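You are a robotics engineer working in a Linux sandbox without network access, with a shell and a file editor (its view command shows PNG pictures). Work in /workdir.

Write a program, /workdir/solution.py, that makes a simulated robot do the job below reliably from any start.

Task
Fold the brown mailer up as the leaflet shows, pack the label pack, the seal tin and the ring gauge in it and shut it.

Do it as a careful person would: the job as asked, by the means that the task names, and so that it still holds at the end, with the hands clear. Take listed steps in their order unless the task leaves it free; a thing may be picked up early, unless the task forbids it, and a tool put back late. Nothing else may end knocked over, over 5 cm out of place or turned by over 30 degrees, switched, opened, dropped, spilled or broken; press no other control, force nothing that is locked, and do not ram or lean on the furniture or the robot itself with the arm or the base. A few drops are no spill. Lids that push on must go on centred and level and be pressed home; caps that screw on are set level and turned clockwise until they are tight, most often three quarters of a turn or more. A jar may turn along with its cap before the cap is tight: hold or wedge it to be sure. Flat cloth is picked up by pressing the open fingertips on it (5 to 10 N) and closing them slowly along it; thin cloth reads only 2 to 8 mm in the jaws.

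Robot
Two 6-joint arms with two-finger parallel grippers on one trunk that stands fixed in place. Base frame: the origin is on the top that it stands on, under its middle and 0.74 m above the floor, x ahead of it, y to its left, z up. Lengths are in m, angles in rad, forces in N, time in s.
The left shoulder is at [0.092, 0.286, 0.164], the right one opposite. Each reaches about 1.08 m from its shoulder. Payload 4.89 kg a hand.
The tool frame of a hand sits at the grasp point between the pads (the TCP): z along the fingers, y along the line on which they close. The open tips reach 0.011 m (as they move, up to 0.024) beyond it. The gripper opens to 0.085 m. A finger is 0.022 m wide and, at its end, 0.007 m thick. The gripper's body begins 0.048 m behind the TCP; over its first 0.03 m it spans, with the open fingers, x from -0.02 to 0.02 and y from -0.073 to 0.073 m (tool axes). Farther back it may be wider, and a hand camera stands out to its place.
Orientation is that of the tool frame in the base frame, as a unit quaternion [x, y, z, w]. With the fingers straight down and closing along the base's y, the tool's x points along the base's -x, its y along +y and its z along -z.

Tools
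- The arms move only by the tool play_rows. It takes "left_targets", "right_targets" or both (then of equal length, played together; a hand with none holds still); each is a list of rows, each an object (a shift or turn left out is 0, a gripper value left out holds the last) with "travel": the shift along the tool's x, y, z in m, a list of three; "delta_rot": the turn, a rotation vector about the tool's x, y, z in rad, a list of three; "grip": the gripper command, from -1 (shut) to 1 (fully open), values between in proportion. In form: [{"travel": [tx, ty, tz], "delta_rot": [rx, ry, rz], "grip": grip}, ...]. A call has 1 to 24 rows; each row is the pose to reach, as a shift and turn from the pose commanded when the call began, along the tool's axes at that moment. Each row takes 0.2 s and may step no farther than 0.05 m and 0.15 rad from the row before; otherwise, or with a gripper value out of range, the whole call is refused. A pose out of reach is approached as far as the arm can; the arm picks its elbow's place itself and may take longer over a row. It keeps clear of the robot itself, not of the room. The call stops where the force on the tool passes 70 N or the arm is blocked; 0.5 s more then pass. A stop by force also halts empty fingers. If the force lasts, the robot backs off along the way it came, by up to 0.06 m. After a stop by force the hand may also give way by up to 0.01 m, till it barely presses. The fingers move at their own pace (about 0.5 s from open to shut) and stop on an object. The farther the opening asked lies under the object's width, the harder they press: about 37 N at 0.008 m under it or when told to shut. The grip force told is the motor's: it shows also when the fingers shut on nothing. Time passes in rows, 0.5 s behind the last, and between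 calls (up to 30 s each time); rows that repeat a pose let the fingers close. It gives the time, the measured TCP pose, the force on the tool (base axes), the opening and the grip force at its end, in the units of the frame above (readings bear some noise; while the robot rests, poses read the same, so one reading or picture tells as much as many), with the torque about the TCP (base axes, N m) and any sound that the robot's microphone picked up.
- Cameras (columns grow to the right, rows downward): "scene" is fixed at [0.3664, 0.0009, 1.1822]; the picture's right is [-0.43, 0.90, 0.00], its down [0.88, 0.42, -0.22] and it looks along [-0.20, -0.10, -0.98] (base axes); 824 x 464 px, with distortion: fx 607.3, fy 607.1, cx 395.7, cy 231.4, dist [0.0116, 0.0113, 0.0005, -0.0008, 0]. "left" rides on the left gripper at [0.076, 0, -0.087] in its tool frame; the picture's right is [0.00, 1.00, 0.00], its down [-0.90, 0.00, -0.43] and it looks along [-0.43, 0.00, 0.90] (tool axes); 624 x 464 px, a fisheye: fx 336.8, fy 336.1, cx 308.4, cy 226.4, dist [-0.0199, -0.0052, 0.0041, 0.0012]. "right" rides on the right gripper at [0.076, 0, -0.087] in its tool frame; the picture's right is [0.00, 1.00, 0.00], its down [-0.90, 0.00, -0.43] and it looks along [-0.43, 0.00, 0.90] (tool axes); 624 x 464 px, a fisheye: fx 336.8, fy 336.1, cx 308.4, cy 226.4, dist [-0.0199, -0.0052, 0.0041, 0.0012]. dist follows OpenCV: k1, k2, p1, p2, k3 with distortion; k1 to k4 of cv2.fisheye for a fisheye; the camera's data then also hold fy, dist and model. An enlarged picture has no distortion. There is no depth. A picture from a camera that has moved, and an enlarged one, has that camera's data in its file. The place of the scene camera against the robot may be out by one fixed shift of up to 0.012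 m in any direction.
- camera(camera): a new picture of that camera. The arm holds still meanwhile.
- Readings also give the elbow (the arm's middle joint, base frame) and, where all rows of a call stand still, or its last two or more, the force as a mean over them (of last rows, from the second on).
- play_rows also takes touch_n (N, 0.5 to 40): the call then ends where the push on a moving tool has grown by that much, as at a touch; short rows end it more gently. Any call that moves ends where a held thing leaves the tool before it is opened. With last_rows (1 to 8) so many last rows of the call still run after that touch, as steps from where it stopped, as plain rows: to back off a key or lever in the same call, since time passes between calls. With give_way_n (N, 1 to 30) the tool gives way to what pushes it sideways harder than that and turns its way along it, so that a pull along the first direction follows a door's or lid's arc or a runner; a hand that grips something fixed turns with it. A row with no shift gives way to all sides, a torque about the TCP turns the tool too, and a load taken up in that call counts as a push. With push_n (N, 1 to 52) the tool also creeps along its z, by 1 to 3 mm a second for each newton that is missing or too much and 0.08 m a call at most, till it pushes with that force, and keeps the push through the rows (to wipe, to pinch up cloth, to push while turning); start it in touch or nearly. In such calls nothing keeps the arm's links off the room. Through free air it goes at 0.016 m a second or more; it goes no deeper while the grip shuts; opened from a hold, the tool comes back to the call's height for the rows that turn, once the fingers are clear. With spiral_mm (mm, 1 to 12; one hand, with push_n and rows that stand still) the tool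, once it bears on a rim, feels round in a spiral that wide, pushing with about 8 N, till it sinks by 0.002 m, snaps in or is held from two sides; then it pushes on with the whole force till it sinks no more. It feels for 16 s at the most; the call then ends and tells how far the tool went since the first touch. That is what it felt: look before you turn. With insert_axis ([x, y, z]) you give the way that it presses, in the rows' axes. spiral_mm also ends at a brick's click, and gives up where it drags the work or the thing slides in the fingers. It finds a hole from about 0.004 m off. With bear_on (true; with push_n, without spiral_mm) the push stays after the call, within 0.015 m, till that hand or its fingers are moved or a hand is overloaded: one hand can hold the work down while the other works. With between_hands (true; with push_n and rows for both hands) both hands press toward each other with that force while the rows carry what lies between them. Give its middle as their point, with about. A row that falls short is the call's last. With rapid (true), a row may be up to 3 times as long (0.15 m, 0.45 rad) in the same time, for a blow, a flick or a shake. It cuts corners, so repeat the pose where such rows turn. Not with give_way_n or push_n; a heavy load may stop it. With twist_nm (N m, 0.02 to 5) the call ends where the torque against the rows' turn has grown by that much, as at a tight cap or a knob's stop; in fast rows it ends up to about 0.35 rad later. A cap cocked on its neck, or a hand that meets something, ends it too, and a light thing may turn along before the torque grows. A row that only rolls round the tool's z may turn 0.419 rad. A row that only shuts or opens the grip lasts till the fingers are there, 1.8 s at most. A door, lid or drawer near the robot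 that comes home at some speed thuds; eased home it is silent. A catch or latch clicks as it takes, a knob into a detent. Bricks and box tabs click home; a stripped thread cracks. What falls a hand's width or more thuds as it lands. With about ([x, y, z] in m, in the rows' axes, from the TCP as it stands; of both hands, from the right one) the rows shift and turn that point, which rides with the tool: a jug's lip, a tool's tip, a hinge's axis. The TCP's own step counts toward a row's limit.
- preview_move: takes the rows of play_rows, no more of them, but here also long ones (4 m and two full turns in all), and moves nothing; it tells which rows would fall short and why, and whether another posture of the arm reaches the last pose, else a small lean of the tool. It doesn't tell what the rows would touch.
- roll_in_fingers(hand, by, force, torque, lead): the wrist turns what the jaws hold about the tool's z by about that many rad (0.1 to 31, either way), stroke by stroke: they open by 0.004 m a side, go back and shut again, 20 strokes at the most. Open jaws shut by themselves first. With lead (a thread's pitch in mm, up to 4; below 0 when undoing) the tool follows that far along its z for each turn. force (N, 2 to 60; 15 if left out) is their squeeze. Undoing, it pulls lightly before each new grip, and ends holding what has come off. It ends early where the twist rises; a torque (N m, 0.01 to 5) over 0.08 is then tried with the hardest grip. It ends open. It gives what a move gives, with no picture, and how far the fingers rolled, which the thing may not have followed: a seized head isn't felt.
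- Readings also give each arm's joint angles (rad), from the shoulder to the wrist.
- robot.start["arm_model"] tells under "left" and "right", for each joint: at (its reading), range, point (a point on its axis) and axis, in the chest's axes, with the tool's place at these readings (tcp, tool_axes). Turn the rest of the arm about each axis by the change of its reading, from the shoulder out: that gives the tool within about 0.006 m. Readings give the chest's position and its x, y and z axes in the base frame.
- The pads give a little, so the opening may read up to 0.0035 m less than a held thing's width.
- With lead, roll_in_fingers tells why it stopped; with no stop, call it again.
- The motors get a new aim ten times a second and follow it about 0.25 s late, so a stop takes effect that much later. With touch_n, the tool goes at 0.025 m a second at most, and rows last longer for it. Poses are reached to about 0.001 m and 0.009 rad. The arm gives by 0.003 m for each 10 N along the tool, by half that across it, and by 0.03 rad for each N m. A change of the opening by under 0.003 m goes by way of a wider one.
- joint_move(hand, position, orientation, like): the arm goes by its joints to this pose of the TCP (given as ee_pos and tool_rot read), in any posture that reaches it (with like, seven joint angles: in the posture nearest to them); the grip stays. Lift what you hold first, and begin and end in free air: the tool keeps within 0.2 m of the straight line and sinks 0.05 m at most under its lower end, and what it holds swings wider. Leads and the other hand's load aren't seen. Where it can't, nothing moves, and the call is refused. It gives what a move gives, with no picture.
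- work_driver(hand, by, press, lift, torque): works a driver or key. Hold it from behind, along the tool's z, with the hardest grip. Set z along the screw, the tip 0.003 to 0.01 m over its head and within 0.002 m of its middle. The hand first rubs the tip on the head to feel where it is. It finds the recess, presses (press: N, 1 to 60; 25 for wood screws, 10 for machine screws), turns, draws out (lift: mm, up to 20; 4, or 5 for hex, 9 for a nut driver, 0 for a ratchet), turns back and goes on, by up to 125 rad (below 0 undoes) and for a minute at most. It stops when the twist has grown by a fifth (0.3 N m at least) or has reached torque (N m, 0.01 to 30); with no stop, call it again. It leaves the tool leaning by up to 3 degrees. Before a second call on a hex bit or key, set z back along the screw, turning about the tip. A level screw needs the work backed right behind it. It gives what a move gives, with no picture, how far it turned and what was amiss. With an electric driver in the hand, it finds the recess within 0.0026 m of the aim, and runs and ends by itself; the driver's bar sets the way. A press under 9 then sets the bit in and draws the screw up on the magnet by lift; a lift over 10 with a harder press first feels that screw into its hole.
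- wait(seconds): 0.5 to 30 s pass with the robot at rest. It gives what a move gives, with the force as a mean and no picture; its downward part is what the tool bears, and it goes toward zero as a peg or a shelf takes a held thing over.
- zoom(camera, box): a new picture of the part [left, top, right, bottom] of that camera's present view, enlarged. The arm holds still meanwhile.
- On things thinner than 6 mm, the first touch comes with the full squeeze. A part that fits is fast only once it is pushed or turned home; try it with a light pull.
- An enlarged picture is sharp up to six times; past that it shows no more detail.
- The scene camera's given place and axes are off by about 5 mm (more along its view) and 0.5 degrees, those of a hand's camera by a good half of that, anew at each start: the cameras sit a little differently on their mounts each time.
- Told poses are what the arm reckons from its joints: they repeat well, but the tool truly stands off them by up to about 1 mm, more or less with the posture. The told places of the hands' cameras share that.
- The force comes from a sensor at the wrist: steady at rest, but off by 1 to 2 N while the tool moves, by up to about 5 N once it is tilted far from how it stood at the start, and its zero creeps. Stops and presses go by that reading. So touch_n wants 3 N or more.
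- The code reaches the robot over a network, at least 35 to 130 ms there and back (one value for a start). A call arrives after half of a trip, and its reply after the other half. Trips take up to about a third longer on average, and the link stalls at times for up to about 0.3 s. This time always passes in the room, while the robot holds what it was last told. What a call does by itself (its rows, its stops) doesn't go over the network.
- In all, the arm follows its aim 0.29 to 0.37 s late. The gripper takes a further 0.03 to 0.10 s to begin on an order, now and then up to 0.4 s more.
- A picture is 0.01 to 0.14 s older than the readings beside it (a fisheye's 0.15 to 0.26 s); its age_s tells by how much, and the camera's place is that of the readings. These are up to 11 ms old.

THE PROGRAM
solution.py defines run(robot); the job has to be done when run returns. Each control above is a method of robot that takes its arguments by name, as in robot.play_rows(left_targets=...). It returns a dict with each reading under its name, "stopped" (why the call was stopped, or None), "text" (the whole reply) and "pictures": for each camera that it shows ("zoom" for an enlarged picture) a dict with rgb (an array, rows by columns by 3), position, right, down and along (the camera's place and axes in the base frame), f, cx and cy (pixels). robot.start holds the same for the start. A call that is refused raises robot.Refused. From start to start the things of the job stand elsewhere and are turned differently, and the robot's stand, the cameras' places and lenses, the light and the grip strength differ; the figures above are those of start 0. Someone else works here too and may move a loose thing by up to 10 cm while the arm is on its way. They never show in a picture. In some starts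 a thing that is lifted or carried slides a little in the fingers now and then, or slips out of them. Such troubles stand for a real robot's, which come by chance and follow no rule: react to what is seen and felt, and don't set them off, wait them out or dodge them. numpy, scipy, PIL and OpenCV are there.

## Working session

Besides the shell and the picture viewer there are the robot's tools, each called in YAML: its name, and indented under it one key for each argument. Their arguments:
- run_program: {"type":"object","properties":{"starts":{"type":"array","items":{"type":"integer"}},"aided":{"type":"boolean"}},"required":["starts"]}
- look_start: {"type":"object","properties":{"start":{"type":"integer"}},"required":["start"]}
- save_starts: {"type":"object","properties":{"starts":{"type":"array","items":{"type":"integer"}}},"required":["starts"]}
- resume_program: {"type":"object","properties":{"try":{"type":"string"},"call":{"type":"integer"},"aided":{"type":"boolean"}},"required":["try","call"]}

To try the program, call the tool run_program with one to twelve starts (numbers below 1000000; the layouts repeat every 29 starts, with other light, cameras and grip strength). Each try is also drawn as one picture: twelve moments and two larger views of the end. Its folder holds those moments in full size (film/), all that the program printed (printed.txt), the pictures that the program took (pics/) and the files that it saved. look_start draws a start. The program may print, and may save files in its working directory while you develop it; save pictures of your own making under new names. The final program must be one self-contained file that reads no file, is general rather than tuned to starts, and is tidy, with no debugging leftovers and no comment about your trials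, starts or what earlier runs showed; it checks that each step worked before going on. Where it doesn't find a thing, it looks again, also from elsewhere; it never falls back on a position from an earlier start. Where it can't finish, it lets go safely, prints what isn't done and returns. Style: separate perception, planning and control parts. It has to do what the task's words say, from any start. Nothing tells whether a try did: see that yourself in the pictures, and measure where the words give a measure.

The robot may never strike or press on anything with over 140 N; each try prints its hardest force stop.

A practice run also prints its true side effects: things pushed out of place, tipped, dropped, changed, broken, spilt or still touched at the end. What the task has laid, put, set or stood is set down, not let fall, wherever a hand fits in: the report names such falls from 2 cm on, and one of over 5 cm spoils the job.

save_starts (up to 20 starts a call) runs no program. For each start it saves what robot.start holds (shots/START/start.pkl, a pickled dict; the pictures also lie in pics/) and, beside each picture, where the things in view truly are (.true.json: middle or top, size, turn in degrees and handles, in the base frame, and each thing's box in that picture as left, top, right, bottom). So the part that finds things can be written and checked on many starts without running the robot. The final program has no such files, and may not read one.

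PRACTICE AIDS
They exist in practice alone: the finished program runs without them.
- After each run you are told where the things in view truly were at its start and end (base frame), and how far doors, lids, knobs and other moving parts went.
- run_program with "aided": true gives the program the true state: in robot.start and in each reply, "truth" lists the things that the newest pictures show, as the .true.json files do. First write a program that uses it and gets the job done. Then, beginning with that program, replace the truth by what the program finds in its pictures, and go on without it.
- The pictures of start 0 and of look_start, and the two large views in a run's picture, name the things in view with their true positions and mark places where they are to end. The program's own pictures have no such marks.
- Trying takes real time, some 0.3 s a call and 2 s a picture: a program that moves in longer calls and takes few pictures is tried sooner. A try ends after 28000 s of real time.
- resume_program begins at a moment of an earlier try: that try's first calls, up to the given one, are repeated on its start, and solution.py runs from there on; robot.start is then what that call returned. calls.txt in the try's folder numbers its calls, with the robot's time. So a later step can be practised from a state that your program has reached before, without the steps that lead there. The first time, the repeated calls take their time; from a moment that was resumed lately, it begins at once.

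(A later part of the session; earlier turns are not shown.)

```bash
cd /workdir && cat src/a_model.py
```

```text
"""Fold the mailer, pack the three things in it and shut it.

Lengths are in mm and angles in degrees, except for joint angles and at the robot's interface.
The box frame lies under the middle of the mailer's floor: X to the box's right, Y towards the lid.
The parts of this file: models, perception, planning, control, the job.
"""
import contextlib
import copy
import itertools
import re
from collections import namedtuple

import cv2
import numpy as np
from scipy.optimize import least_squares
from scipy.sparse.csgraph import dijkstra
from scipy.spatial.transform import Rotation

# ======================================================================================
# Models: frames, the card, the arms
# ======================================================================================

HANDS = ('left', 'right')
OTHER = {'left': 'right', 'right': 'left'}
SIDES = {'left': -1, 'right': 1}
UP = np.array([0.0, 0.0, 1.0])


class Failed(Exception):
    """A step could not be planned or did not work."""


class Blocked(Failed):
    """An arm cannot get where it should."""


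class Slipped(Failed):
    """A thing is not in the fingers."""


def pose(rotation=np.eye(3), position=(0, 0, 0)):
    """4x4 frame(s) from rotation(s) and position(s)."""
    rotation, position = np.asarray(rotation, float), np.asarray(position, float)
    frame = np.zeros(np.broadcast_shapes(rotation.shape[:-2], position.shape[:-1]) + (4, 4))
    frame[..., :3, :3], frame[..., :3, 3], frame[..., 3, 3] = rotation, position, 1
    return frame


def turn(axis, angle):
    return Rotation.from_rotvec(np.radians(angle) * np.asarray(axis, float)).as_matrix()


def turn_about(point, axis, angle):
    spin = turn(axis, angle)
    return pose(spin, point - spin @ np.asarray(point, float))


def flat_pose(x, y, yaw):
    return pose(turn(UP, yaw), (x, y, 0))


def yaw_of(frame):
    return np.degrees(np.arctan2(frame[1, 0], frame[0, 0]))


def apply(frame, points):
    return np.asarray(points, float) @ frame[:3, :3].T + frame[:3, 3]


def shifted(frame, by):
    return pose(frame[..., :3, :3], frame[..., :3, 3] + by)


def apart(a, b):
    """Distance and angle (rad) between two frames."""
    return np.linalg.norm(a[:3, 3] - b[:3, 3]), Rotation.from_matrix(a[:3, :3].T @ b[:3, :3]).magnitude()


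def between(a, b, share):
    spin = Rotation.from_matrix(a[:3, :3].T @ b[:3, :3]).as_rotvec()
    return pose(a[:3, :3] @ Rotation.from_rotvec(spin * share).as_matrix(),
                a[:3, 3] + (b[:3, 3] - a[:3, 3]) * share)


# ---- the card ----

CARD = 3.0
Panel = namedtuple('Panel', 'parent out hinge outline')  # out: from the hinge to the free edge


def rectangle(x0, x1, y0, y1):
    return [(x0, y0), (x1, y0), (x1, y1), (x0, y1)]


def cut_panels():
    """The blank as it lies flat, each panel after its parent."""
    panels = {
        'floor': (None, (0, 0), 0, rectangle(-93.3, 93.3, -56.5, 56.5)),
        'front wall': ('floor', (0, -1), 56.5, rectangle(-90, 90, -123, -56.5)),
        'back wall': ('floor', (0, 1), 56.5, rectangle(-90, 90, 56.5, 123.5)),
        'lid': ('back wall', (0, 1), 123.5, rectangle(-82, 82, 123.5, 233)),
        'tuck flap': ('lid', (0, 1), 233, [(-77, 233), (77, 233), (77, 273), (71.1, 287.1), (57, 293),
                                           (-57, 293), (-71.1, 287.1), (-77, 273)]),
    }
    ear = np.array([(90, 59.5), (141.5, 59.5), (141.5, 105), (118, 119), (90, 121)])
    wing = [(82, 126), (104, 131), (122, 143), (134, 158), (139.5, 172), (139.5, 205), (82, 226)]
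    for side, sign in SIDES.items():
        for name, parent, hinge, outline in (
                ('front ear', 'front wall', 90, ear * (1, -1)),
                ('back ear', 'back wall', 90, ear),
                ('lid wing', 'lid', 82, wing),
                ('outer wall', 'floor', 93.3, rectangle(93.3, 160.3, -57.5, 57.5)),
                ('wall top', f'{side} outer wall', 160.3, rectangle(160.3, 167.1, -54, 54)),
                ('inner wall', f'{side} wall top', 167.1, rectangle(167.1, 231, -51, 51))):
            panels[f'{side} {name}'] = (parent, (sign, 0), hinge, np.array(outline) * (sign, 1))
    return {name: Panel(parent, np.array([*out, 0.0]), hinge, np.array(outline, float))
            for name, (parent, out, hinge, outline) in panels.items()}


def edge_lines(outline):
    """Outward normals and offsets of a convex outline's edges."""
    run = np.roll(outline, -1, 0) - outline
    normals = run[:, ::-1] * (1, -1) / np.linalg.norm(run, axis=1)[:, None]
    normals *= np.sign(((outline - outline.mean(0)) * normals).sum(1))[:, None]
    return normals, (normals * outline).sum(1)


PANELS = cut_panels()
EDGES = {name: edge_lines(panel.outline) for name, panel in PANELS.items()}


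def family(crease):
    """A panel and all that hangs on it."""
    names = [crease]
    for name, panel in PANELS.items():
        if panel.parent in names:
            names.append(name)
    return tuple(names)


def folded(name, angle):
    panel = PANELS[name]
    return turn_about(panel.out * panel.hinge + UP * CARD / 2, np.cross(panel.out, UP), angle)


def panel_frames(angles):
    """For each panel, the frame that takes its points on the flat blank to the box frame."""
    frames = {'floor': np.eye(4)}
    for name, panel in PANELS.items():
        if panel.parent:
            frames[name] = frames[panel.parent] @ folded(name, angles.get(name, 0))
    return frames


def rest_angle(fold, held=True):
    """Where a crease springs back to from this fold, at once or after being held."""
    return max(0.0, (0.63 if held else 0.53) * (fold - 8))


# ---- the things to pack ----

SIZES = {'label pack': (85, 52), 'seal tin': (52, 52), 'ring gauge': (53, 53)}
THING_HEIGHT = 16.0


def thing_spheres(name):
    """A thing as spheres in its own frame, which lies under its middle with x along its length."""
    length, width = SIZES[name]
    if length == width:
        rim = np.exp(1j * np.radians(np.arange(0, 360, 30))) * (width / 2 - 7)
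        spots = zip(rim.real, rim.imag)
    else:
        spots = itertools.product(np.linspace(-1, 1, 7) * (length / 2 - 7), np.linspace(-1, 1, 4) * (width / 2 - 7))
    return np.array([(x, y, THING_HEIGHT / 2, THING_HEIGHT / 2) for x, y in spots])


# ---- the arms: the right one is the mirror image of the left ----

SHOULDER = np.array([60.0, 420.0, 164.0])
JOINT_LOW = np.array([-2.967, -1.658, 0.035, -1.152, -2.967, -3.054])
JOINT_HIGH = np.array([2.967, 1.955, 2.862, 4.765, 2.967, 3.054])
UPPER_ARM, FOREARM, WRIST_DROP, WRIST_OFFSET, TOOL_LENGTH = 425.0, 392.0, 100.0, 134.0, 242.0
MIRROR = {'left': np.array([1.0, 1, 1]), 'right': np.array([1.0, -1, 1])}
MAX_OPENING = 85.0
CAMERA_MOUNT = pose(turn((0, 1, 0), -25.5) @ turn(UP, 90), (76, 0, -87))  # axes: right, down, along


def arm_points(hand, joints):
    """Joint places and link directions for rows of joint angles."""
    q = np.atleast_2d(joints).T[..., None]
    out = np.cos(q[0]) * (1, 0, 0) - np.sin(q[0]) * (0, 1, 0)
    side = np.cross(UP, out)
    upper = np.sin(q[1]) * out + np.cos(q[1]) * UP
    fore = np.sin(q[1] + q[2]) * out + np.cos(q[1] + q[2]) * UP
    drop = np.cos(q[1] + q[2] - q[3]) * out - np.sin(q[1] + q[2] - q[3]) * UP
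    z = -np.cos(q[4]) * side - np.sin(q[4]) * np.cross(drop, side)
    x = -np.cos(q[5]) * drop + np.sin(q[5]) * np.cross(z, drop)
    elbow = SHOULDER + UPPER_ARM * upper - 7 * side
    wrist1 = elbow + FOREARM * fore
    wrist2 = wrist1 - (WRIST_OFFSET - 7) * side
    wrist3 = wrist2 + WRIST_DROP * drop
    points = dict(base=SHOULDER + 0 * side, side=side, upper=upper, fore=fore, drop=drop, z=z, x=x,
                  shoulder=SHOULDER - 138 * side, elbow=elbow, wrist1=wrist1, wrist2=wrist2,
                  wrist3=wrist3, tcp=wrist3 + TOOL_LENGTH * z)
    points = {name: value * MIRROR[hand] for name, value in points.items()}
    points['y'] = np.cross(points['z'], points['x'])
    return points


def tool_poses(hand, joints):
    p = arm_points(hand, joints)
    return pose(np.stack([p['x'], p['y'], p['z']], -1), p['tcp'])


def joints_for(hand, poses):
    """Elbow-up joint angles for tool poses, and their distance from the joint limits (< 0: none)."""
    poses = np.reshape(poses, (-1, 4, 4))
    x, z, tcp = (poses[:, :3, i] * MIRROR[hand] for i in (0, 2, 3))
    wrist = tcp - TOOL_LENGTH * z - SHOULDER
    radius = np.hypot(wrist[:, 0], wrist[:, 1])
    pan = -np.arctan2(wrist[:, 1], wrist[:, 0]) - np.arcsin(np.clip(WRIST_OFFSET / radius, -1, 1))
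    pan = (pan + np.pi) % (2 * np.pi) - np.pi
    out = np.stack([np.cos(pan), -np.sin(pan), 0 * pan], 1)
    side = np.cross(UP, out)
    swing = np.arccos(np.clip(-(z * side).sum(1), -0.9999, 0.9999))
    drop = np.cross(z, side) / np.sin(swing)[:, None]
    reach = wrist - WRIST_DROP * drop
    ahead, above = (reach * out).sum(1), reach[:, 2]
    cosine = (ahead ** 2 + above ** 2 - UPPER_ARM ** 2 - FOREARM ** 2) / (2 * UPPER_ARM * FOREARM)
    elbow = np.arccos(np.clip(cosine, -1, 1))
    lift = np.arctan2(ahead, above) - np.arctan2(FOREARM * np.sin(elbow), UPPER_ARM + FOREARM * np.cos(elbow))
    pitch = (lift + elbow - np.arctan2(-drop[:, 2], (drop * out).sum(1)) + 1.335) % (2 * np.pi) - 1.335
    roll = np.arctan2((x * np.cross(z, drop)).sum(1), -(x * drop).sum(1))
    joints = np.stack([pan, lift, elbow, pitch, swing, roll], 1)
    room = np.minimum(joints - JOINT_LOW, JOINT_HIGH - joints).min(1)
    room = np.minimum(room, np.sin(swing) - 0.25)
    return joints, np.where((radius > WRIST_OFFSET + 5) & (abs(cosine) < 1), room, -1)


def arm_capsules(p):
    """The links as capsules (starts, ends, radii), from the base to the hand."""
    side, x, y, z, tcp = p['side'], p['x'], p['y'], p['z'], p['tcp']
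    starts, ends, radii = zip(
        (p['base'] - 100 * UP, p['base'] + 20 * UP, 60),
        (p['shoulder'] - 20 * side, p['shoulder'] + 100 * side, 60),
        (p['shoulder'], p['shoulder'] + 400 * p['upper'], 50),
        (p['elbow'] - 140 * side, p['elbow'] - 20 * side, 55),
        (p['elbow'] + 10 * p['fore'], p['wrist1'], 38),
        (p['wrist1'] + 20 * side, p['wrist1'] - 120 * side, 40),
        (p['wrist2'] - 10 * p['drop'], p['wrist2'] + 110 * p['drop'], 40),
        (p['wrist3'] - 20 * z, p['wrist3'] + 80 * z, 40),
        (tcp - 150 * z, tcp - 100 * z, 40),
        (tcp - 65 * z - 45 * y, tcp - 65 * z + 45 * y, 20),
        (tcp - 40 * z, tcp + 12 * z, 13),
        (tcp - 100 * z + 76 * x, tcp - 115 * z + 40 * x, 18),
        (tcp - 98 * z - 40 * x, tcp - 110 * z - 40 * x, 20))
    return np.stack(starts, 1), np.stack(ends, 1), np.array(radii, float)


MAST = (np.array([[(0, 0, -20), (-70, 0, 95), (-3, 0, 100), (-68, 0, 400.0)]]),
        np.array([[(0, 0, 30), (45, 0, 95), (-68, 0, 400), (-170, 0, 760.0)]]), np.array([50, 30, 20, 20.0]))
OWN_PAIRS = np.array([(i, j) for i in range(5) for j in range(i + 4, 13)]).T


def tip_reach(opening):
    """How far the fingertips stand beyond the TCP."""
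    return np.sqrt(57.15 ** 2 - (opening / 2 - 5) ** 2) - 32.8


def hand_spheres(opening):
    """The hand as spheres in the tool frame: rows of x, y, z, radius."""
    half, tip = opening / 2, tip_reach(opening)
    inner = np.array([half + 7.7, tip - 44.3])
    outer = inner + (17.9, -6.5)
    swing = np.arccos((half - 5) / 57.15) - 0.855
    knuckle = (30.6, -83.5) + 31.7 * np.array([np.cos(swing - 0.12), np.sin(swing - 0.12)])
    finger = [(x, half + 3.5, tip - depth, 4.5) for x in (-6.5, 0, 6.5) for depth in (4.5, 13, 22, 32)]
    finger += [(0, half + 7, tip - depth, 6.5) for depth in (13, 23, 33)]
    finger += [(x, *point, 7) for x in (-6.5, 6.5) for point in np.linspace(outer, knuckle, 4)]
    finger += [(x, *point, 7) for x in (-12, 12) for point in np.linspace(inner, (12.7, -77), 4)]
    finger += [(0, *(inner + outer) / 2 + (0, 5), 9), (0, *(knuckle + (30.6, -83.5)) / 2, 12)]
    body = [(0, y, -84, 20) for y in (-20, 0, 20)] + [(0, 0, z, 39) for z in (-118, -150, -185, -220, -255)]
    body += [(78, y, -97, 16) for y in (-8, 8)] + [(50, 0, -112, 16), (-39, 0, -98, 19), (-39, 0, -120, 19)]
    return np.vstack([finger, np.array(finger) * (1, -1, 1, 1), body])


SHUT_TIP = np.array([(x * a, y * b, z) for x, y, z in ((11, 5.7, 24), (7, 12.7, 17.7))
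                     for a in (-1, 1) for b in (-1, 1)])


class World:
    """What the program believes: the box, the table's edge, loose things and the arms."""

    def __init__(self):
        self.box = None
        self.angles = dict.fromkeys(PANELS, 0.0)
        self.locked = set()
        self.table_edge = np.inf
        self.things = {}
        self.loads = {}
        self.joints = {}
        self.opening = {}

    def imagine(self, box=None, angles=(), joints=()):
        """A copy with another place of the box, other creases or other (rows of) joint angles."""
        other = copy.copy(self)
        other.box = self.box if box is None else box
        other.angles, other.joints = {**self.angles, **dict(angles)}, {**self.joints, **dict(joints)}
        return other

    def tipped(self, crease, angle, angles=()):
        """A copy in which a panel still lies flat, and the floor is tipped up about the crease to it."""
        return self.imagine(self.box @ folded(crease, -angle), {crease: angle, **dict(angles)})

    def sweep(self, crease, angles):
        return [self.imagine(angles={crease: angle}) for angle in angles]

    def passing(self, hand, poses):
        """A copy in which an arm fills all the room that it takes on its way through some poses."""
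        return self.imagine(joints={hand: joints_for(hand, np.array(poses))[0]})

    def along(self, direction):
        """A direction of the box frame in the base frame."""
        return self.box[:3, :3] @ np.asarray(direction, float)

    def sign(self, hand):
        """+1 for the arm on the box's right, -1 for the other."""
        return 1 if self.box[1, 0] * MIRROR[hand][1] > 0 else -1

    def side(self, hand):
        return 'right' if self.sign(hand) > 0 else 'left'

    def is_packed(self, name):
        return name in self.things and all(abs(apply(np.linalg.inv(self.box), self.things[name][:3, 3]))
                                           < (85, 55, 55))

    def frame(self, panel):
        return self.box @ panel_frames(self.angles)[panel]
```

```bash
cd /workdir && cat src/e_job.py
```

```text
# ======================================================================================
# The job
# ======================================================================================

OVERFOLD = 146  # from here a crease springs back to about a right angle
Hold = namedtuple('Hold', 'hand at part box')  # a hand presses a part of the mailer on the table


class Job:
    def __init__(self, robot):
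        self.world = World()
        self.arms = Arms(robot, self.world)
        self.eyes = Eyes(robot, self.arms, self.world)
        self.holding = None
        self.pinching = set()
        self.posts = {}       # for each hand, where it last stood to watch the mailer, and the mailer's place then
        self.place = None

    # ---- getting about and looking ----

    def free_hands(self):
        return [hand for hand in HANDS if hand not in self.pinching and not (self.holding and self.holding.hand == hand)]

    def make_room(self, hand, poses):
        """Swing the other arm aside, if it is idle and near this hand's way."""
        idle = OTHER[hand]
        if idle in self.free_hands():
            spots = np.array([self.arms.aim[idle], *swung_aside(idle)])
            costs = pose_costs(self.world.passing(hand, poses), idle, spots, self.world.opening[idle])
            best = np.argmin(costs + 0.1 * np.arange(len(spots)))
            if best:
                self.arms.travel(idle, spots[best])

    def go(self, hand, goal, opening=None):
        """Take a hand through free air to a pose; if there is no way, the other arm tries making one."""
        world, idle = self.world, OTHER[hand]
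        with contextlib.suppress(Blocked):
            return self.arms.travel(hand, goal, opening)
        for aside in swung_aside(idle)[::-1] if idle in self.free_hands() and idle not in world.loads else ():
            with contextlib.suppress(Blocked):
                if np.isfinite(pose_costs(world.passing(hand, [goal]), idle, aside, world.opening[idle])[0]):
                    plan_travel(world.passing(idle, [aside]), hand, goal, world.opening[hand])
                    self.arms.travel(idle, aside)
                    break
        self.arms.travel(hand, goal, opening)

    def view(self, hand, *viewpoint):
        at = plan_view(self.world, hand, *viewpoint)
        self.make_room(hand, [at])
        self.go(hand, at, MAX_OPENING)
        return self.eyes.shoot(hand)

    def withdraw(self, hand):
        """Take a hand out of the way, to where its camera sees the mailer from the front and the side."""
        world, arms = self.world, self.arms
        if hand not in self.posts or apart(self.posts[hand][1], world.box)[0] > 40:
            middle = apply(world.box, (0, 20, 65))
            self.posts[hand] = plan_view(world, hand, middle, 58 * MIRROR[hand][1], 47, 390), world.box
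        if max(apart(arms.aim[hand], self.posts[hand][0])) > 0.05:
            self.go(hand, self.posts[hand][0], MAX_OPENING)

    def withdraw_all(self):
        """Withdraw the free hands; one may have to wait for the other."""
        for hand in sorted(self.free_hands(), key=lambda hand: self.arms.aim[hand][1, 3] * MIRROR[hand][1]) * 2:
            with contextlib.suppress(Failed):
                self.withdraw(hand)

    def look(self, *creases):
        """Measure where the mailer is and how far these creases are folded.
        If the pictures do not fit, look from elsewhere too, and doubt every crease."""
        world, eyes = self.world, self.eyes
        self.withdraw_all()
        if not eyes.track([eyes.shoot(hand) for hand in self.free_hands()], creases):
            self.let_go()
            self.withdraw_all()
            views = [eyes.shoot(hand) for hand in HANDS]
            for hand in HANDS:
                with contextlib.suppress(Failed):
                    views.append(self.view(hand, apply(world.box, (0, 20, 50)), 25 * MIRROR[hand][1], 62, 440))
                    self.withdraw(hand)
            if not eyes.track(views, [name for name in list(PANELS)[1:] if 'top' not in name and 'inner' not in name]):
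                raise Failed('the mailer is not seen lying on the table as it should')
        if self.holding and apart(self.holding.box, world.box)[0] > 12:
            self.let_go()

    def survey(self):
        """Find the table's edge, the mailer and the things, and learn how the cameras sit."""
        world, eyes, views = self.world, self.eyes, []
        for hand in HANDS:
            self.arms.settle(hand)
        for spot, heading in (((190, 330, 0), 15), ((220, 100, 0), 45)):
            views += [self.view(hand, spot * MIRROR[hand], heading * MIRROR[hand][1], 68, 500) for hand in HANDS]
            eyes.find_table_edge(views)
            if eyes.find_mailer(views):
                break
        else:
            raise Failed('the mailer is nowhere to be seen')
        middle, close = apply(world.box, (0, 50, 0)), []
        for hand in HANDS:
            sign = MIRROR[hand][1]
            for heading, height, distance, roll in ((20, 62, 440, 0), (45, 68, 430, 130)):
                close.append(self.view(hand, middle, heading * sign, height, distance, roll * sign))
            self.withdraw(hand)
            close.append(eyes.shoot(hand))
        if not eyes.calibrate(close):
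            self.look()
        eyes.find_things(views + close, list(SIZES))
        for name in SIZES:
            if name not in world.things:
                self.search(name)

    def search(self, name, near=None):
        """Look for a thing: where it was last, then all over the table."""
        world = self.world
        world.things.pop(name, None)
        spots = [(x, y * sign, 0) for x, y in ((170, 520), (60, 200), (260, 250)) for sign in (1, -1)]
        for spot in ([] if near is None else [near * (1, 1, 0), world.box[:3, 3]]) + spots:
            hand = 'left' if spot[1] > 0 else 'right'
            self.withdraw_all()
            try:
                view = self.view(hand, np.array(spot, float), -20 * MIRROR[hand][1], 62, 340)
            except Failed:
                continue
            self.eyes.find_things([view], [name])
            if name in world.things:
                return
        raise Failed(f'the {name} is nowhere to be seen')

    # ---- skills ----

    def press_on(self, hand, at, newtons):
        arms = self.arms
        self.make_room(hand, [at, shifted(at, 40 * UP)])
        self.go(hand, shifted(at, 14 * UP), 0)
        unloaded = arms.force(hand)
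        arms.move(hand, [shifted(at, 3 * UP)], 40)
        arms.move(hand, [shifted(at, -4 * UP)], 10, stay=2)
        arms.push(hand, -UP, newtons, unloaded)

    def hold(self, hand, at, part, newtons=28):
        """Press the mailer on the table with the shut fingertips."""
        self.press_on(hand, at, newtons)
        self.holding = Hold(hand, at, part, self.world.box)

    def let_go(self):
        if self.holding:
            (hand, at, _, _), self.holding = self.holding, None
            self.arms.move(hand, [shifted(at, 2 * UP), shifted(at, 16 * UP)], 50)

    def holds(self, hand, part):
        """Whether this hand holds this part already; any other hold is given up."""
        if self.holding and (self.holding.hand, self.holding.part) != (hand, part):
            other = self.holding.hand
            self.let_go()
            if other != hand:
                self.withdraw(other)
        return bool(self.holding)

    def hold_side(self, hand, scenes, with_other=False):
        if not self.holds(hand, 'side'):
            sign = self.world.sign(hand)
            spot = 182 * sign, np.clip(self.world.box[0, 3] + 42 - self.world.table_edge, 8, 38)
            self.hold(hand, plan_hold(hand, spot, (10 * sign, -20), scenes, with_other), 'side')

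    def hold_rim(self, hand, poses):
        """Hold the box by a side wall, clear of the poses that the other hand will go through."""
        self.hold(hand, plan_rim_hold(self.world.passing(OTHER[hand], poses), hand), 'rim', 26)

    def straddle(self, hand, poses, opening):
        """Bring the open fingers to the first of the poses that the hand is to go through."""
        before = shifted(poses[0], -58 * poses[0][:3, 2])
        self.make_room(hand, [before, *poses])
        self.go(hand, before, opening)
        self.pinching.add(hand)
        self.arms.move(hand, poses[:1], 80)

    def pinch(self, hand, poses, opening=36):
        self.straddle(hand, poses, opening)
        self.arms.grip(hand, 0)
        self.check_pinch(hand)

    def check_pinch(self, hand):
        if not 1.2 < self.world.opening[hand] < 6:
            raise Failed(f'the {hand} hand does not have the card')

    def unpinch(self, hand):
        self.pinching.discard(hand)
        self.arms.grip(hand, max(30, self.world.opening[hand] + 12))
        self.arms.nudge(hand, -68 * self.arms.aim[hand][:3, 2], 120)

    def back_off(self):
        """After a mishap: open pinches and draw low hands back; a hand that holds the mailer down stays."""
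        arms = self.arms
        for hand in self.free_hands() + list(self.pinching):
            with contextlib.suppress(Failed):
                if hand in self.pinching:
                    self.unpinch(hand)
                elif arms.aim[hand][2, 3] < 230:
                    if self.world.opening[hand] > 2:
                        arms.grip(hand, min(self.world.opening[hand] + 20, MAX_OPENING))
                    arms.move(hand, [shifted(arms.aim[hand], 15 * UP - 30 * arms.aim[hand][:3, 2])], 50)
        if self.holding and self.holding.part == 'rim':
            self.let_go()

    def feel_table(self, hand, at):
        """How far off the arm's height is at a pose just over the table; 0 if the table ends before it."""
        arms = self.arms
        arms.move(hand, [shifted(at, 2 * UP)], 40, stay=1)
        unloaded, sag = arms.force(hand), arms.aim[hand][2, 3] - arms.pose(hand)[2, 3]
        arms.move(hand, [shifted(at, -UP * (TIP_CLEAR + 1.2))], 4, stay=2)
        if arms.press(hand, -UP, 2.0, unloaded, 1.5) is None:
            return 0.0
        return sag + arms.pose(hand)[2, 3] + TIP_CLEAR - at[2, 3]

    def lift_edge(self, hand, poses, folds, inward, overhangs):
        """Take a flat flap up by its edge. On the table the fingertip has only 2 mm of the edge and soon slips,
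        so it just starts the crease, and then takes the edge again where that now stands off the table."""
        arms = self.arms
        before = shifted(poses[0], -9 * inward)
        arms.travel(hand, shifted(before, 14 * UP), 0)
        unloaded = arms.force(hand)
        low = UP * (-9 if overhangs else self.feel_table(hand, before)); self.log('table', low[2])
        arms.move(hand, [shifted(before, low + 0.3 * UP), shifted(poses[0], low + inward)], 14, stay=2)
        bite = 1 + arms.push(hand, inward, 12 if overhangs else 15, unloaded); self.log('edge', round(bite, 1))
        if not overhangs:
            start = [shifted(at, low + inward * bite) for at, fold in zip(poses, folds) if 0 < fold < 32]
            arms.move(hand, start, 60); self.log('start')
            arms.move(hand, [shifted(before, UP * (start[-1][2, 3] - before[2, 3])), shifted(before, 6 * UP)], 70); self.log('drop')
            low += 1.5 * UP
            arms.move(hand, [shifted(before, low), shifted(poses[0], low + bite * inward)], 25)
            bite += arms.push(hand, inward, 12, unloaded); self.log('edge', round(bite, 1))
        arms.move(hand, [shifted(at, inward * bite * np.interp(fold, (25, 60), (1, 0))
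                                 + UP * np.interp(fold, (0, 15, 30, 60), (low[2], min(low[2], -3), -5, 0)))
                         for at, fold in zip(poses[1:], folds[1:])], 50); self.log('lifted')

    def stroke(self, hand, approach, push, retreat, stay, newtons=0):
        """Push a flap through the keys, and on downwards till it resists with some force;
        keep it there for a while, so that the crease sets, and let it spring back."""
        arms = self.arms
        poses = plan_stroke(self.world, hand, [approach._replace(touching=())] + push + retreat)[1]
        arms.travel(hand, poses[0], 0)
        arms.move(hand, poses[1:1 + len(push)], 55, stay=2)
        if newtons:
            unloaded = arms.force(hand) - 2.5 * UP
            arms.nudge(hand, -6 * UP, 10, stay=2)
            for _ in range(2):
                arms.press(hand, -UP, newtons, unloaded, 5)
                arms.wait(stay / 2)
        else:
            arms.wait(stay)
        self.log('over')
        arms.move(hand, poses[1 + len(push):], 70)

    def overfold(self, hand, crease, spot, top, stay):
        """Fold a small flap far over, pushing at spot(angle), so that it springs back to a right angle."""
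        world, start, rest = self.world, self.world.angles[crease], rest_angle(top)

        def key(angle, gap=0.0):
            return push_key(world, crease, angle, spot(angle), gap)
        self.stroke(hand, key(start, 14), [key(a) for a in np.linspace(start, top, int((top - start) / 12) + 2)],
                    [key(a) for a in np.linspace(top, rest, 5)[1:]] + [key(rest - 5, 12)], stay)
        world.angles[crease] = rest

    # ---- folding ----

    def start_front(self, worker, top=135):
        world, arms, holder, crease = self.world, self.arms, OTHER[worker], 'front wall'
        sign = world.sign(worker)
        if not self.holds(holder, 'floor'):
            self.hold(holder, plan_hold(holder, (0, 25), (-15 * sign, 25), world.sweep(crease, (0, top))), 'floor')
        self.look()
        if not self.holding:
            raise Failed('the mailer has been moved')
        spot, folds = (30 * sign, -106), (0, 8, 18, 28, 38, 48, 60)
        lift = lift_keys(world, crease, (spot[0], -123), (0, -1), folds)
        push = [push_key(world, crease, a, spot) for a in np.linspace(72, top, 6)]
        back = [push_key(world, crease, a, spot, gap) for a, gap in ((110, 0), (90, 0), (72, 0), (62, 12))]
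        poses = plan_stroke(world, worker, lift + push + back)[1]
        overhangs = min(apply(world.box, (spot[0] + x, -123, 0))[0] for x in (-13, 13)) > world.table_edge + 8
        self.lift_edge(worker, poses[:len(lift)], folds, world.along((0, 1, 0)), overhangs)
        arms.move(worker, poses[len(lift):], 55)
        world.angles[crease] = rest_angle(top, held=False)
        self.let_go()

    def start_back(self, worker, goal, tilt=66):
        """Slide the mailer to a place and start the back crease: one hand keeps the back wall flat
        while the other tips the floor up."""
        world, arms, holder = self.world, self.arms, OTHER[worker]
        front, rest, sign = world.angles['front wall'], rest_angle(tilt), world.sign(worker)
        scenes = [world.imagine(goal @ folded('back wall', -a), {'back wall': a, 'front wall': front - 0.3 * a})
                  for a in np.linspace(0, tilt, 7)]
        first, *poses = plan_pinch(worker, 'front wall', [world] + scenes, (60, 45), False)
        self.let_go()
        self.pinch(worker, [first, between(first, poses[0], 0.5), *poses])
< truncated lines 296-314 >
...90, 120, OVERFOLD)))

        def at_edge(angle, gap=0.0, overlap=16):
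            return edge_key(world, crease, angle, (99 * sign, 223), gap, overlap)

        def on_face(angle, x, y, gap=0.0):
            return push_key(world, crease, angle, (x * sign, y), gap)
        self.stroke(worker, at_edge(start, 18, 32),
                    [at_edge(a, 0, overlap) for a, overlap in zip(np.linspace(start, 92, 6), (26, 20, 16, 16, 16, 16))]
                    + [on_face(104, 85, 195), on_face(116, 60, 145), on_face(127, 40, 112), on_face(137, 40, 113)],
                    [on_face(135, 40, 110), on_face(115, 50, 125), on_face(100, 60, 150), on_face(84, 70, 180, 14)],
                    10, 10)
        world.angles[crease] = rest_angle(OVERFOLD)

    def overfold_front(self, worker):
        world, crease = self.world, 'front wall'
        start, spot = world.angles[crease], (20 * world.sign(worker), -110)
        self.hold_side(OTHER[worker], world.sweep(crease, (start, OVERFOLD)))
        self.stroke(worker, push_key(world, crease, start - 4, spot, 12),
                    [push_key(world, crease, a, spot) for a in np.linspace(start, 137, 8)],
                    [push_key(world, crease, a, spot, gap)
                     for a, gap in ((135, 0), (118, 0), (100, 0), (82, 0), (78, 12))], 10, 10)
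        world.angles[crease] = rest_angle(OVERFOLD)

    def slide(self, hand):
        """Slide the mailer by its front wall to the place of work."""
        world = self.world
        self.holds(OTHER[hand], 'side')
        poses = plan_pinch(hand, 'front wall', [world, world.imagine(self.place)], (30, 45), bool(self.holding))
        self.pinch(hand, poses)
        self.let_go()
        self.arms.move(hand, [shifted(poses[1], 0.5 * UP)], 70, stay=1)
        world.box = self.place
        self.unpinch(hand)

    def fold_ear(self, worker, end):
        """The push ends low on the ear, where it bends the ear's wall out least."""
        world, y = self.world, 1 if end == 'back' else -1
        self.hold_side(OTHER[worker], [world])
        self.overfold(worker, f'{world.side(worker)} {end} ear',
                      lambda angle: (131 * world.sign(worker), y * np.interp(angle, (40, 90), (80, 69))), 154, 6)

    def start_side(self, hand, tilt=56):
        """Start the crease of the far side wall by tipping the box sideways on it."""
        world, arms = self.world, self.arms
        self.holds(hand, None)
        crease, tilts = f'{world.side(OTHER[hand])} outer wall', np.linspace(0, tilt, 6)
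        upright = world.imagine(self.place, {'front wall': 89})
        first, *poses = plan_pinch(hand, 'front wall', [world] + [upright.tipped(crease, a) for a in tilts],
                                   (-45, -30, 30, 45), False)
        poses = [shifted(at, UP * a / 18) for at, a in zip(poses, tilts)]
        self.pinch(hand, [first, *poses])
        arms.move(hand, poses, 60)
        world.box = self.place
        arms.wait(4); self.log('tipped')
        arms.move(hand, poses[-2::-1], 60)
        world.angles.update({'front wall': 86, crease: rest_angle(tilt) - 4})
        self.unpinch(hand)

    def roll_side(self, worker):
        """Roll a side wall over its ears, while the other hand keeps the back wall upright."""
        world, arms, holder = self.world, self.arms, OTHER[worker]
        upright = world.imagine(angles={'back wall': 91})
        keys = roll_keys(upright, world.side(worker))
        poses = plan_stroke(upright, worker, keys, with_other=False)[1]
        held, found = plan_pinch(holder, 'tuck flap', [upright.passing(worker, poses), world], (0, 20, 40))
        self.pinch(holder, [found, held], 76)
        arms.move(holder, [between(found, held, 0.5), held], 40, stay=1)
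        world.angles.update(upright.angles); self.log('upright')
        arms.travel(worker, poses[0], keys[0].opening)
        stops = [(at, key.opening) for at, key in zip(poses, keys)]
        arms.move(worker, stops[1:-5], 45); self.log('rolling')
        self.pinching.add(worker)
        arms.move(worker, stops[-5:], 30, stay=1); self.log('rolled')
        world.angles.update(keys[-1].angles)
        self.drive_home(worker)
        self.unpinch(holder)

    def drive_home(self, hand):
        """Squeeze a rolled wall, which brings its tabs over the slots, and press it down till they click."""
        arms, clicks, unloaded = self.arms, self.arms.clicks, np.zeros(3)
        arms.grip(hand, 0); self.log('pinch', self.world.opening[hand])
        if self.world.opening[hand] > 13:
            arms.nudge(hand, 5 * UP, 8, stay=2); self.log('up', self.world.opening[hand])
        if self.world.opening[hand] > 13:
            raise Failed('the side wall sticks')
        for newtons in (20, 28, 36):
            if arms.clicks < clicks + 2:
                arms.press(hand, -UP, newtons, unloaded, 20); self.log('down')
        self.unpinch(hand)

    def seat_side(self, hand):
        """Take a wall that is rolled but not locked once more."""
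        keys = roll_keys(self.world, self.world.side(hand))[-1:]
        at = plan_stroke(self.world, hand, keys, with_other=False)[1][0]
        self.straddle(hand, [at], 30)
        self.drive_home(hand)

    def fold_wing(self, worker):
        world, holder = self.world, OTHER[worker]
        self.pinch(holder, plan_pinch(holder, 'tuck flap', [world], (30, 45)), 60)
        self.overfold(worker, f'{world.side(worker)} lid wing', lambda _: (126 * world.sign(worker), 186), 152, 8)
        self.unpinch(holder)

    def fold_tuck(self, hand):
        """Crease the tuck flap only so far that it will still press on the front wall and keep the lid shut."""
        world, arms = self.world, self.arms
        folds = np.linspace(world.angles['tuck flap'], 104, 9)
        poses = plan_pinch(hand, 'tuck flap', world.sweep('tuck flap', folds), (20, 40), False)
        self.hold_rim(OTHER[hand], poses)
        self.pinch(hand, poses, 50)
        arms.move(hand, poses[1:], 60)
        arms.wait(8); self.log('tucked')
        arms.move(hand, [at for at, fold in zip(poses, folds) if fold > 60][::-1], 60)
        world.angles['tuck flap'] = 60
        self.unpinch(hand)
        self.let_go()

    def shut(self, hand):
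        world, arms = self.world, self.arms
        keys = shut_keys(world, world.sign(hand))
        poses = plan_stroke(world, hand, keys, with_other=False)[1]
        self.hold_rim(OTHER[hand], poses)
        arms.travel(hand, shifted(poses[0], -30 * poses[0][:3, 2]), keys[0].opening)
        stops = [(at, key.opening) for at, key in zip(poses, keys)]
        arms.move(hand, stops[:2], 30, stay=1); self.log('astride')
        arms.move(hand, stops[2:5], 30, stay=1); self.log('36')
        arms.move(hand, stops[5:8], 30, stay=1); self.log('swung')
        arms.move(hand, stops[8:11], 30); self.log('entered')
        arms.move(hand, stops[11:], 30, stay=1); self.log('home')
        arms.wait(15)
        world.angles.update({'lid': 90, 'tuck flap': 90})
        arms.nudge(hand, 40 * UP, 40)
        self.let_go()

    # ---- carrying ----

    def choose_carry(self, name, targets):
        """The best hand and grasp; the other arm is swung aside if it has to be."""
        world = self.world
        self.withdraw_all()
        options = [(plan_carry(world, hand, name, targets), None) for hand in HANDS]
        if min(carry.cost for carry, _ in options) > 8:
            options += [(plan_carry(world.passing(OTHER[hand], [at]), hand, name, targets), at)
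                        for hand in HANDS for at in swung_aside(OTHER[hand])]
        carry, aside = min(options, key=lambda option: option[0].cost + 2 * (option[1] is not None))
        if np.isinf(carry.cost):
            raise Failed(f'no hand can carry the {name}')
        if aside is not None:
            self.arms.travel(OTHER[carry.hand], aside)
        return carry

    def approach(self, name, targets):
        """Bring a hand over a thing, and make sure from there that it still lies where it did."""
        world, arms = self.world, self.arms
        carry = self.choose_carry(name, targets)
        for _ in range(4):
            lay = world.things[name]
            self.go(carry.hand, shifted(carry.pick, 45 * UP), pick_opening(world, name))
            if not self.eyes.locate(self.eyes.shoot(carry.hand), name):
                self.search(name, lay[:3, 3])
                carry = self.choose_carry(name, targets)
            elif apart(lay, world.things[name])[0] < 10 and apart(lay, world.things[name])[1] < 0.15:
                return carry._replace(pick=world.things[name] @ np.linalg.inv(lay) @ carry.pick)
            else:
                carry = plan_carry(world, carry.hand, name, targets)
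                if carry.cost > 12:
                    carry = self.choose_carry(name, targets)
        raise Failed(f'the {name} does not stay where it is seen')

    def set_down(self, hand, name, at):
        world, arms = self.world, self.arms
        self.go(hand, above(at, 55))
        arms.move(hand, [above(at, 25), shifted(at, 9 * UP)], 50, stay=2)
        unloaded = arms.force(hand)
        arms.move(hand, [shifted(at, UP)], 12, stay=2)
        self.log('felt', arms.press(hand, -UP, 2.5, unloaded, 20))
        del world.loads[hand]
        arms.grip(hand, SIZES[name][1] + 12)
        arms.move(hand, [shifted(at, 15 * UP), above(at, 55)], 70)

    def carry(self, name, targets):
        """Take a thing to one of the targets, and see where it has come to lie."""
        world, arms = self.world, self.arms
        if name not in world.things:
            self.search(name)
        _, hand, pick, place, grasp = self.approach(name, targets)
        arms.move(hand, [shifted(pick, 45 * UP), pick], 60, stay=1)
        arms.grip(hand, 0); self.log('grip', hand, world.opening[hand])
        if abs(world.opening[hand] - SIZES[name][1]) > 4:
            arms.grip(hand, pick_opening(world, name))
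            raise Failed(f'the fingers missed the {name}')
        rise, spheres = 60 if world.is_packed(name) else 30, thing_spheres(name)
        world.loads[hand] = np.column_stack([apply(np.linalg.inv(grasp), spheres[:, :3]), spheres[:, 3]])
        del world.things[name]
        try:
            arms.move(hand, [above(pick, rise)], 80)
            self.set_down(hand, name, place)
        except Slipped as trouble:
            print(trouble)
            del world.loads[hand]
            return self.search(name, arms.pose(hand)[:3, 3])
        except Failed:
            if hand in world.loads:
                self.set_down(hand, name, pick)
            raise
        world.things[name] = place @ np.linalg.inv(grasp)
        if not self.eyes.locate(self.eyes.shoot(hand), name):
            self.search(name, place[:3, 3])

    # ---- the whole ----

    def achieve(self, what, is_done, step, hands, creases=()):
        """Try a step, with each of the hands in turn, till a look shows that it has worked."""
        for hand in (hands * 4)[:4]:
            if is_done():
                break
            try:
                step(hand)
            except Failed as trouble:
                print(f'{what}: {trouble}')
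                self.back_off()
            self.look(*creases)
        if not is_done():
            raise Failed(f'{what} did not work')

    def fold(self, crease, least, step, hands, also=()):
        self.achieve(f'folding the {crease}', lambda: self.world.angles[crease] > least, step, hands, (crease, *also))

    def clear_way(self, places):
        for name in in_the_way(self.world, places):
            self.achieve(f'moving the {name} aside',
                         lambda: name in self.world.things and name not in in_the_way(self.world, places),
                         lambda _: self.carry(name, free_spots(self.world, name, places)), HANDS)

    def centre(self, hands):
        def is_done():
            distance, angle = apart(self.world.box, self.place)
            return distance < 18 and angle < 0.08 and self.world.box[0, 3] < self.world.table_edge - 27
        self.achieve('sliding the mailer', is_done, self.slide, hands)

    def lock_side(self, hand):
        world, clicks = self.world, self.arms.clicks
        outer, top, inner = family(f'{world.side(hand)} outer wall')

        def is_rolled():
            return world.angles[outer] > 80 and world.angles[top] + world.angles[inner] > 155
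        self.fold(outer, 14, self.start_side, (OTHER[hand],), ['front wall', 'back wall'])
        self.achieve(f'locking the {outer}', lambda: is_rolled() and self.arms.clicks >= clicks + 2,
                     lambda _: self.seat_side(hand) if is_rolled() else self.roll_side(hand), (hand,),
                     [outer, 'back wall', 'lid'])
        ears = f'{world.side(hand)} front ear', f'{world.side(hand)} back ear'
        world.angles.update({outer: 90, top: 81, inner: 99, **dict.fromkeys(ears, 90)})
        world.locked.update((outer, top, inner, *ears))

    def raise_walls(self):
        world = self.world
        first, self.place = plan_places(world); print('  places', first[:2, 3], self.place[:2, 3])
        self.clear_way([world.box, first, self.place])
        hands = HANDS if world.box[1, 3] < 0 else HANDS[::-1]
        self.fold('front wall', 45, self.start_front, hands)
        hands = HANDS if first[1, 3] < 0 else HANDS[::-1]
        self.fold('back wall', 14, lambda hand: self.start_back(hand, first), hands, ['front wall'])
        hands = (OTHER[self.holding.hand], self.holding.hand) if self.holding else hands
        self.fold('back wall', 72, self.overfold_back, hands)
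        self.centre(hands)
        self.fold('front wall', 76, self.overfold_front, hands)
        for hand in hands:
            for end in ('back', 'front'):
                self.fold(f'{world.side(hand)} {end} ear', 80, lambda _: self.fold_ear(hand, end), (hand,),
                          [f'{end} wall'])
        self.let_go()
        self.look('front wall', 'back wall')
        for hand in hands:
            self.lock_side(hand)
        self.centre(hands)

    def pack(self, name, layer):
        """The things go into one pile in the middle, where neither the wings nor the tuck flap come."""
        world = self.world

        def is_done():
            return world.is_packed(name) and all(abs(
                apply(np.linalg.inv(world.box), world.things[name][:3, 3])[:2] - (0, 3)) < (16, 8 + 8 * bool(layer)))

        def step(_):
            self.carry(name, world.box @ pose([turn(UP, 90), turn(UP, 270)], (0, 3, CARD + layer * THING_HEIGHT)))
        self.achieve(f'packing the {name}', is_done, step, HANDS)

    def close(self):
        world = self.world
        for hand in HANDS:
            self.fold(f'{world.side(hand)} lid wing', 83, self.fold_wing, (hand,), ['lid'])
        self.fold('tuck flap', 48, self.fold_tuck, HANDS[::-1], ['lid'])
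        self.fold('lid', 85, self.shut, HANDS[::-1], ['tuck flap'])
```

```bash
cd /workdir && sed -n 285,318p src/e_job.py; cat src/z_run.py; cat src/d_control.py
```

```text
    def start_back(self, worker, goal, tilt=66):
        """Slide the mailer to a place and start the back crease: one hand keeps the back wall flat
        while the other tips the floor up."""
        world, arms, holder = self.world, self.arms, OTHER[worker]
        front, rest, sign = world.angles['front wall'], rest_angle(tilt), world.sign(worker)
        scenes = [world.imagine(goal @ folded('back wall', -a), {'back wall': a, 'front wall': front - 0.3 * a})
                  for a in np.linspace(0, tilt, 7)]
        first, *poses = plan_pinch(worker, 'front wall', [world] + scenes, (60, 45), False)
        self.let_go()
        self.pinch(worker, [first, between(first, poses[0], 0.5), *poses])
        arms.move(worker, [shifted(poses[0], 0.5 * UP)], 70)
        self.check_pinch(worker)
        world.box = goal; self.log('slid')
        self.hold(holder, plan_hold(holder, (-55 * sign, 104), (-20 * sign, 10), [world.passing(worker, poses)], True), 'back')
        arms.move(worker, poses[1:], 60)
        arms.wait(4); self.log('tipped')
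        arms.move(worker, poses[-2:2:-1], 60)
        self.let_go()
        arms.nudge(holder, world.along((-130 * sign, 0, 100)), 120)
        arms.move(worker, poses[2::-1], 60); self.log('down')
        world.angles['back wall'] = rest - 3
        beside = world.passing(worker, [poses[0], shifted(poses[0], -68 * poses[0][:3, 2])])
        self.hold_side(holder, beside.sweep('back wall', (rest, 90, 120, OVERFOLD)), True)
        self.unpinch(worker)

    def overfold_back(self, worker):
        world, crease = self.world, 'back wall'
        start, sign = world.angles[crease], world.sign(worker)
        self.hold_side(OTHER[worker], world.sweep(crease, (start, 90, 120, OVERFOLD)))

        def at_edge(angle, gap=0.0, overlap=16):
            return edge_key(world, crease, angle, (99 * sign, 223), gap, overlap)



def run(robot):
    job = Job(robot)
    steps = [('find the mailer and the things', job.survey), ('fold the mailer up', job.raise_walls)]
    steps += [(f'pack the {name}', lambda name=name, layer=layer: job.pack(name, layer))
              for layer, name in enumerate(SIZES)]
    steps += [('shut the mailer', job.close)]
    while steps:
        try:
            steps[0][1]()
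        except (Failed, robot.Refused) as trouble:
            print(f'Giving up: {trouble}. Not done: ' + '; '.join(what for what, _ in steps))
            job.back_off()
            with contextlib.suppress(Failed):
                job.let_go()
            return
        steps.pop(0)
    print('The mailer is folded, packed and shut.')

# ======================================================================================
# Control
# ======================================================================================

ROW_TIME = 0.2


class Arms:
    """Moves the hands along poses in the base frame and keeps the world's arms up to date."""

    def __init__(self, robot, world):
        self.robot, self.world, self.reading, self.clicks = robot, world, {}, 0
        self.note(robot.start)
        self.aim = {hand: self.pose(hand) for hand in HANDS}
        self.asked = dict(world.opening)

    def note(self, reply):
        self.reading = {**{k: v for k, v in self.reading.items() if 'mean' not in k}, **reply}
        self.clicks += reply.get('text', '').count('click')
        for hand in HANDS:
            self.world.joints[hand] = np.delete(self.reading[f'{hand}_joint angles'], 2)
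            self.world.opening[hand] = np.clip(1000 * self.reading[f'{hand}_grip_width'], 0, MAX_OPENING)
        return reply

    def pose(self, hand):
        return pose(Rotation.from_quat(self.reading[f'{hand}_tool_rot']).as_matrix(),
                    1000 * np.array(self.reading[f'{hand}_ee_pos']))

    def force(self, hand):
        return np.array(self.reading.get(f'{hand}_mean force', self.reading[f'{hand}_ft_force']))

    def wait(self, seconds):
        self.note(self.robot.wait(seconds=seconds))

    def settle(self, hand):
        """Make the robot's commanded pose the known one; only in free air."""
        here = self.pose(hand)
        self.note(self.robot.joint_move(hand=hand, position=(here[:3, 3] / 1000).tolist(),
                                        orientation=Rotation.from_matrix(here[:3, :3]).as_quat().tolist(),
                                        like=list(self.reading[f'{hand}_joint angles'])))
        self.aim[hand] = here

    def play(self, hand, rows):
        """Play rows of (pose, opening). A force stop or a row that falls short is a failure; card that
        slides off the fingers ends a call too, and then the rest is played (grips are checked elsewhere)."""
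        while rows:
            batch, back = rows[:24], np.linalg.inv(self.aim[hand])
            targets = [{'travel': ((back @ frame)[:3, 3] / 1000).tolist(),
                        'delta_rot': Rotation.from_matrix((back @ frame)[:3, :3]).as_rotvec().tolist(),
                        'grip': float(np.clip(2 * opening / MAX_OPENING - 1, -1, 1))} for frame, opening in batch]
            reply = self.note(self.robot.play_rows(**{f'{hand}_targets': targets}))
            self.aim[hand], self.asked[hand] = batch[-1]
            stopped, other = reply['stopped'], OTHER[hand]
            if stopped:
                kept, self.aim = self.aim[other], {each: self.pose(each) for each in HANDS}
                row = re.search(r'row (\d+)', stopped)
                if 'held thing' not in stopped:
                    raise Failed(f'the {hand} hand was stopped: {stopped}')
                if hand in self.world.loads:
                    raise Slipped(f'a thing slipped out of the {hand} hand')
                if apart(kept, self.aim[other])[0] > 1:
                    self.move(other, [kept], 10)
                done = int(row[1]) if row else len(batch)
                rows = self.rows((self.aim[hand], batch[done - 1][1]), [batch[done - 1]], 60) + rows[done:]
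            elif 'short' in reply['text'] or apart(self.pose(hand), self.aim[hand])[0] > 25:
                self.aim[hand] = self.pose(hand)
                raise Blocked(f'the {hand} arm fell short of its way')
            else:
                rows = rows[24:]

    def rows(self, start, stops, speed):
        """Rows that lead from start through the stops, all (pose, opening), at a speed in mm/s."""
        rows = []
        for (a, opening_a), (b, opening_b) in zip([start] + stops, stops):
            distance, angle = apart(a, b)
            count = int(np.ceil(max(distance / speed / ROW_TIME, angle / min(0.14, 0.003 * speed), 1e-3)))
            rows += [(between(a, b, k / count), opening_a + (opening_b - opening_a) * k / count)
                     for k in range(1, count + 1)]
        return rows

    def move(self, hand, stops, speed=60, stay=0):
        """Go through poses or (pose, opening) pairs in straight lines, then stay for some rows."""
        pairs = []
        for stop in stops:
            pairs.append(stop if isinstance(stop, tuple) else (stop, pairs[-1][1] if pairs else self.asked[hand]))
        self.play(hand, self.rows((self.aim[hand], self.asked[hand]), pairs, speed) + pairs[-1:] * stay)

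    def nudge(self, hand, by, speed=60, stay=0):
        self.move(hand, [shifted(self.aim[hand], by)], speed, stay)

    def grip(self, hand, opening):
        self.play(hand, [(self.aim[hand], opening)] * 2)

    def travel(self, hand, goal, opening=None):
        """Go through free air to a pose, slowly where there is little room. The fingers shut before, or open after."""
        now = self.world.opening[hand]
        opening = self.asked[hand] if opening is None else opening
        width = min(opening, self.asked[hand])
        if width < self.asked[hand] and slack(self.world, hand, self.world.joints[hand][None], now)[0] < 20:
            self.grip(hand, width)
            if self.world.opening[hand] > width + 2:
                self.grip(hand, now)
                raise Failed(f'the {hand} fingers are not clear')
        rows, last = [], self.aim[hand]
        for poses, spare in plan_travel(self.world, hand, goal, now if hand in self.world.loads else width):
            for k in range(1, len(poses)):
                distance, angle = apart(last, poses[min(k + 1, len(poses) - 1)])
                share = np.clip(spare[max(0, k - 4):k + 12].min() / 22, 0.3, 1)
                if k == len(poses) - 1 or distance > 44 * share or angle > 0.135 * share ** 0.5:
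                    rows += self.rows((last, width), [(poses[k], width)], 240)
                    last = poses[k]
            rows.append(rows[-1])
        self.play(hand, rows + [(goal, opening)] * (1 + 2 * (opening > width)))

    def press(self, hand, direction, newtons, unloaded, most=14):
        """Creep along a direction until the hand pushes with this force; returns the way gone, or None."""
        gone = 0.0
        while True:
            missing = newtons + (self.force(hand) - unloaded) @ direction
            if missing < 0.15 * newtons:
                return gone
            if gone >= most:
                return None
            step = float(np.clip(missing / 2.8, 0.8, 5))
            self.nudge(hand, direction * step, speed=10, stay=2)
            gone += step

    def push(self, hand, direction, newtons, unloaded, most=14):
        gone = self.press(hand, direction, newtons, unloaded, most)
        if gone is None:
            raise Failed(f'the {hand} hand feels nothing where the card should be')
        return gone
```

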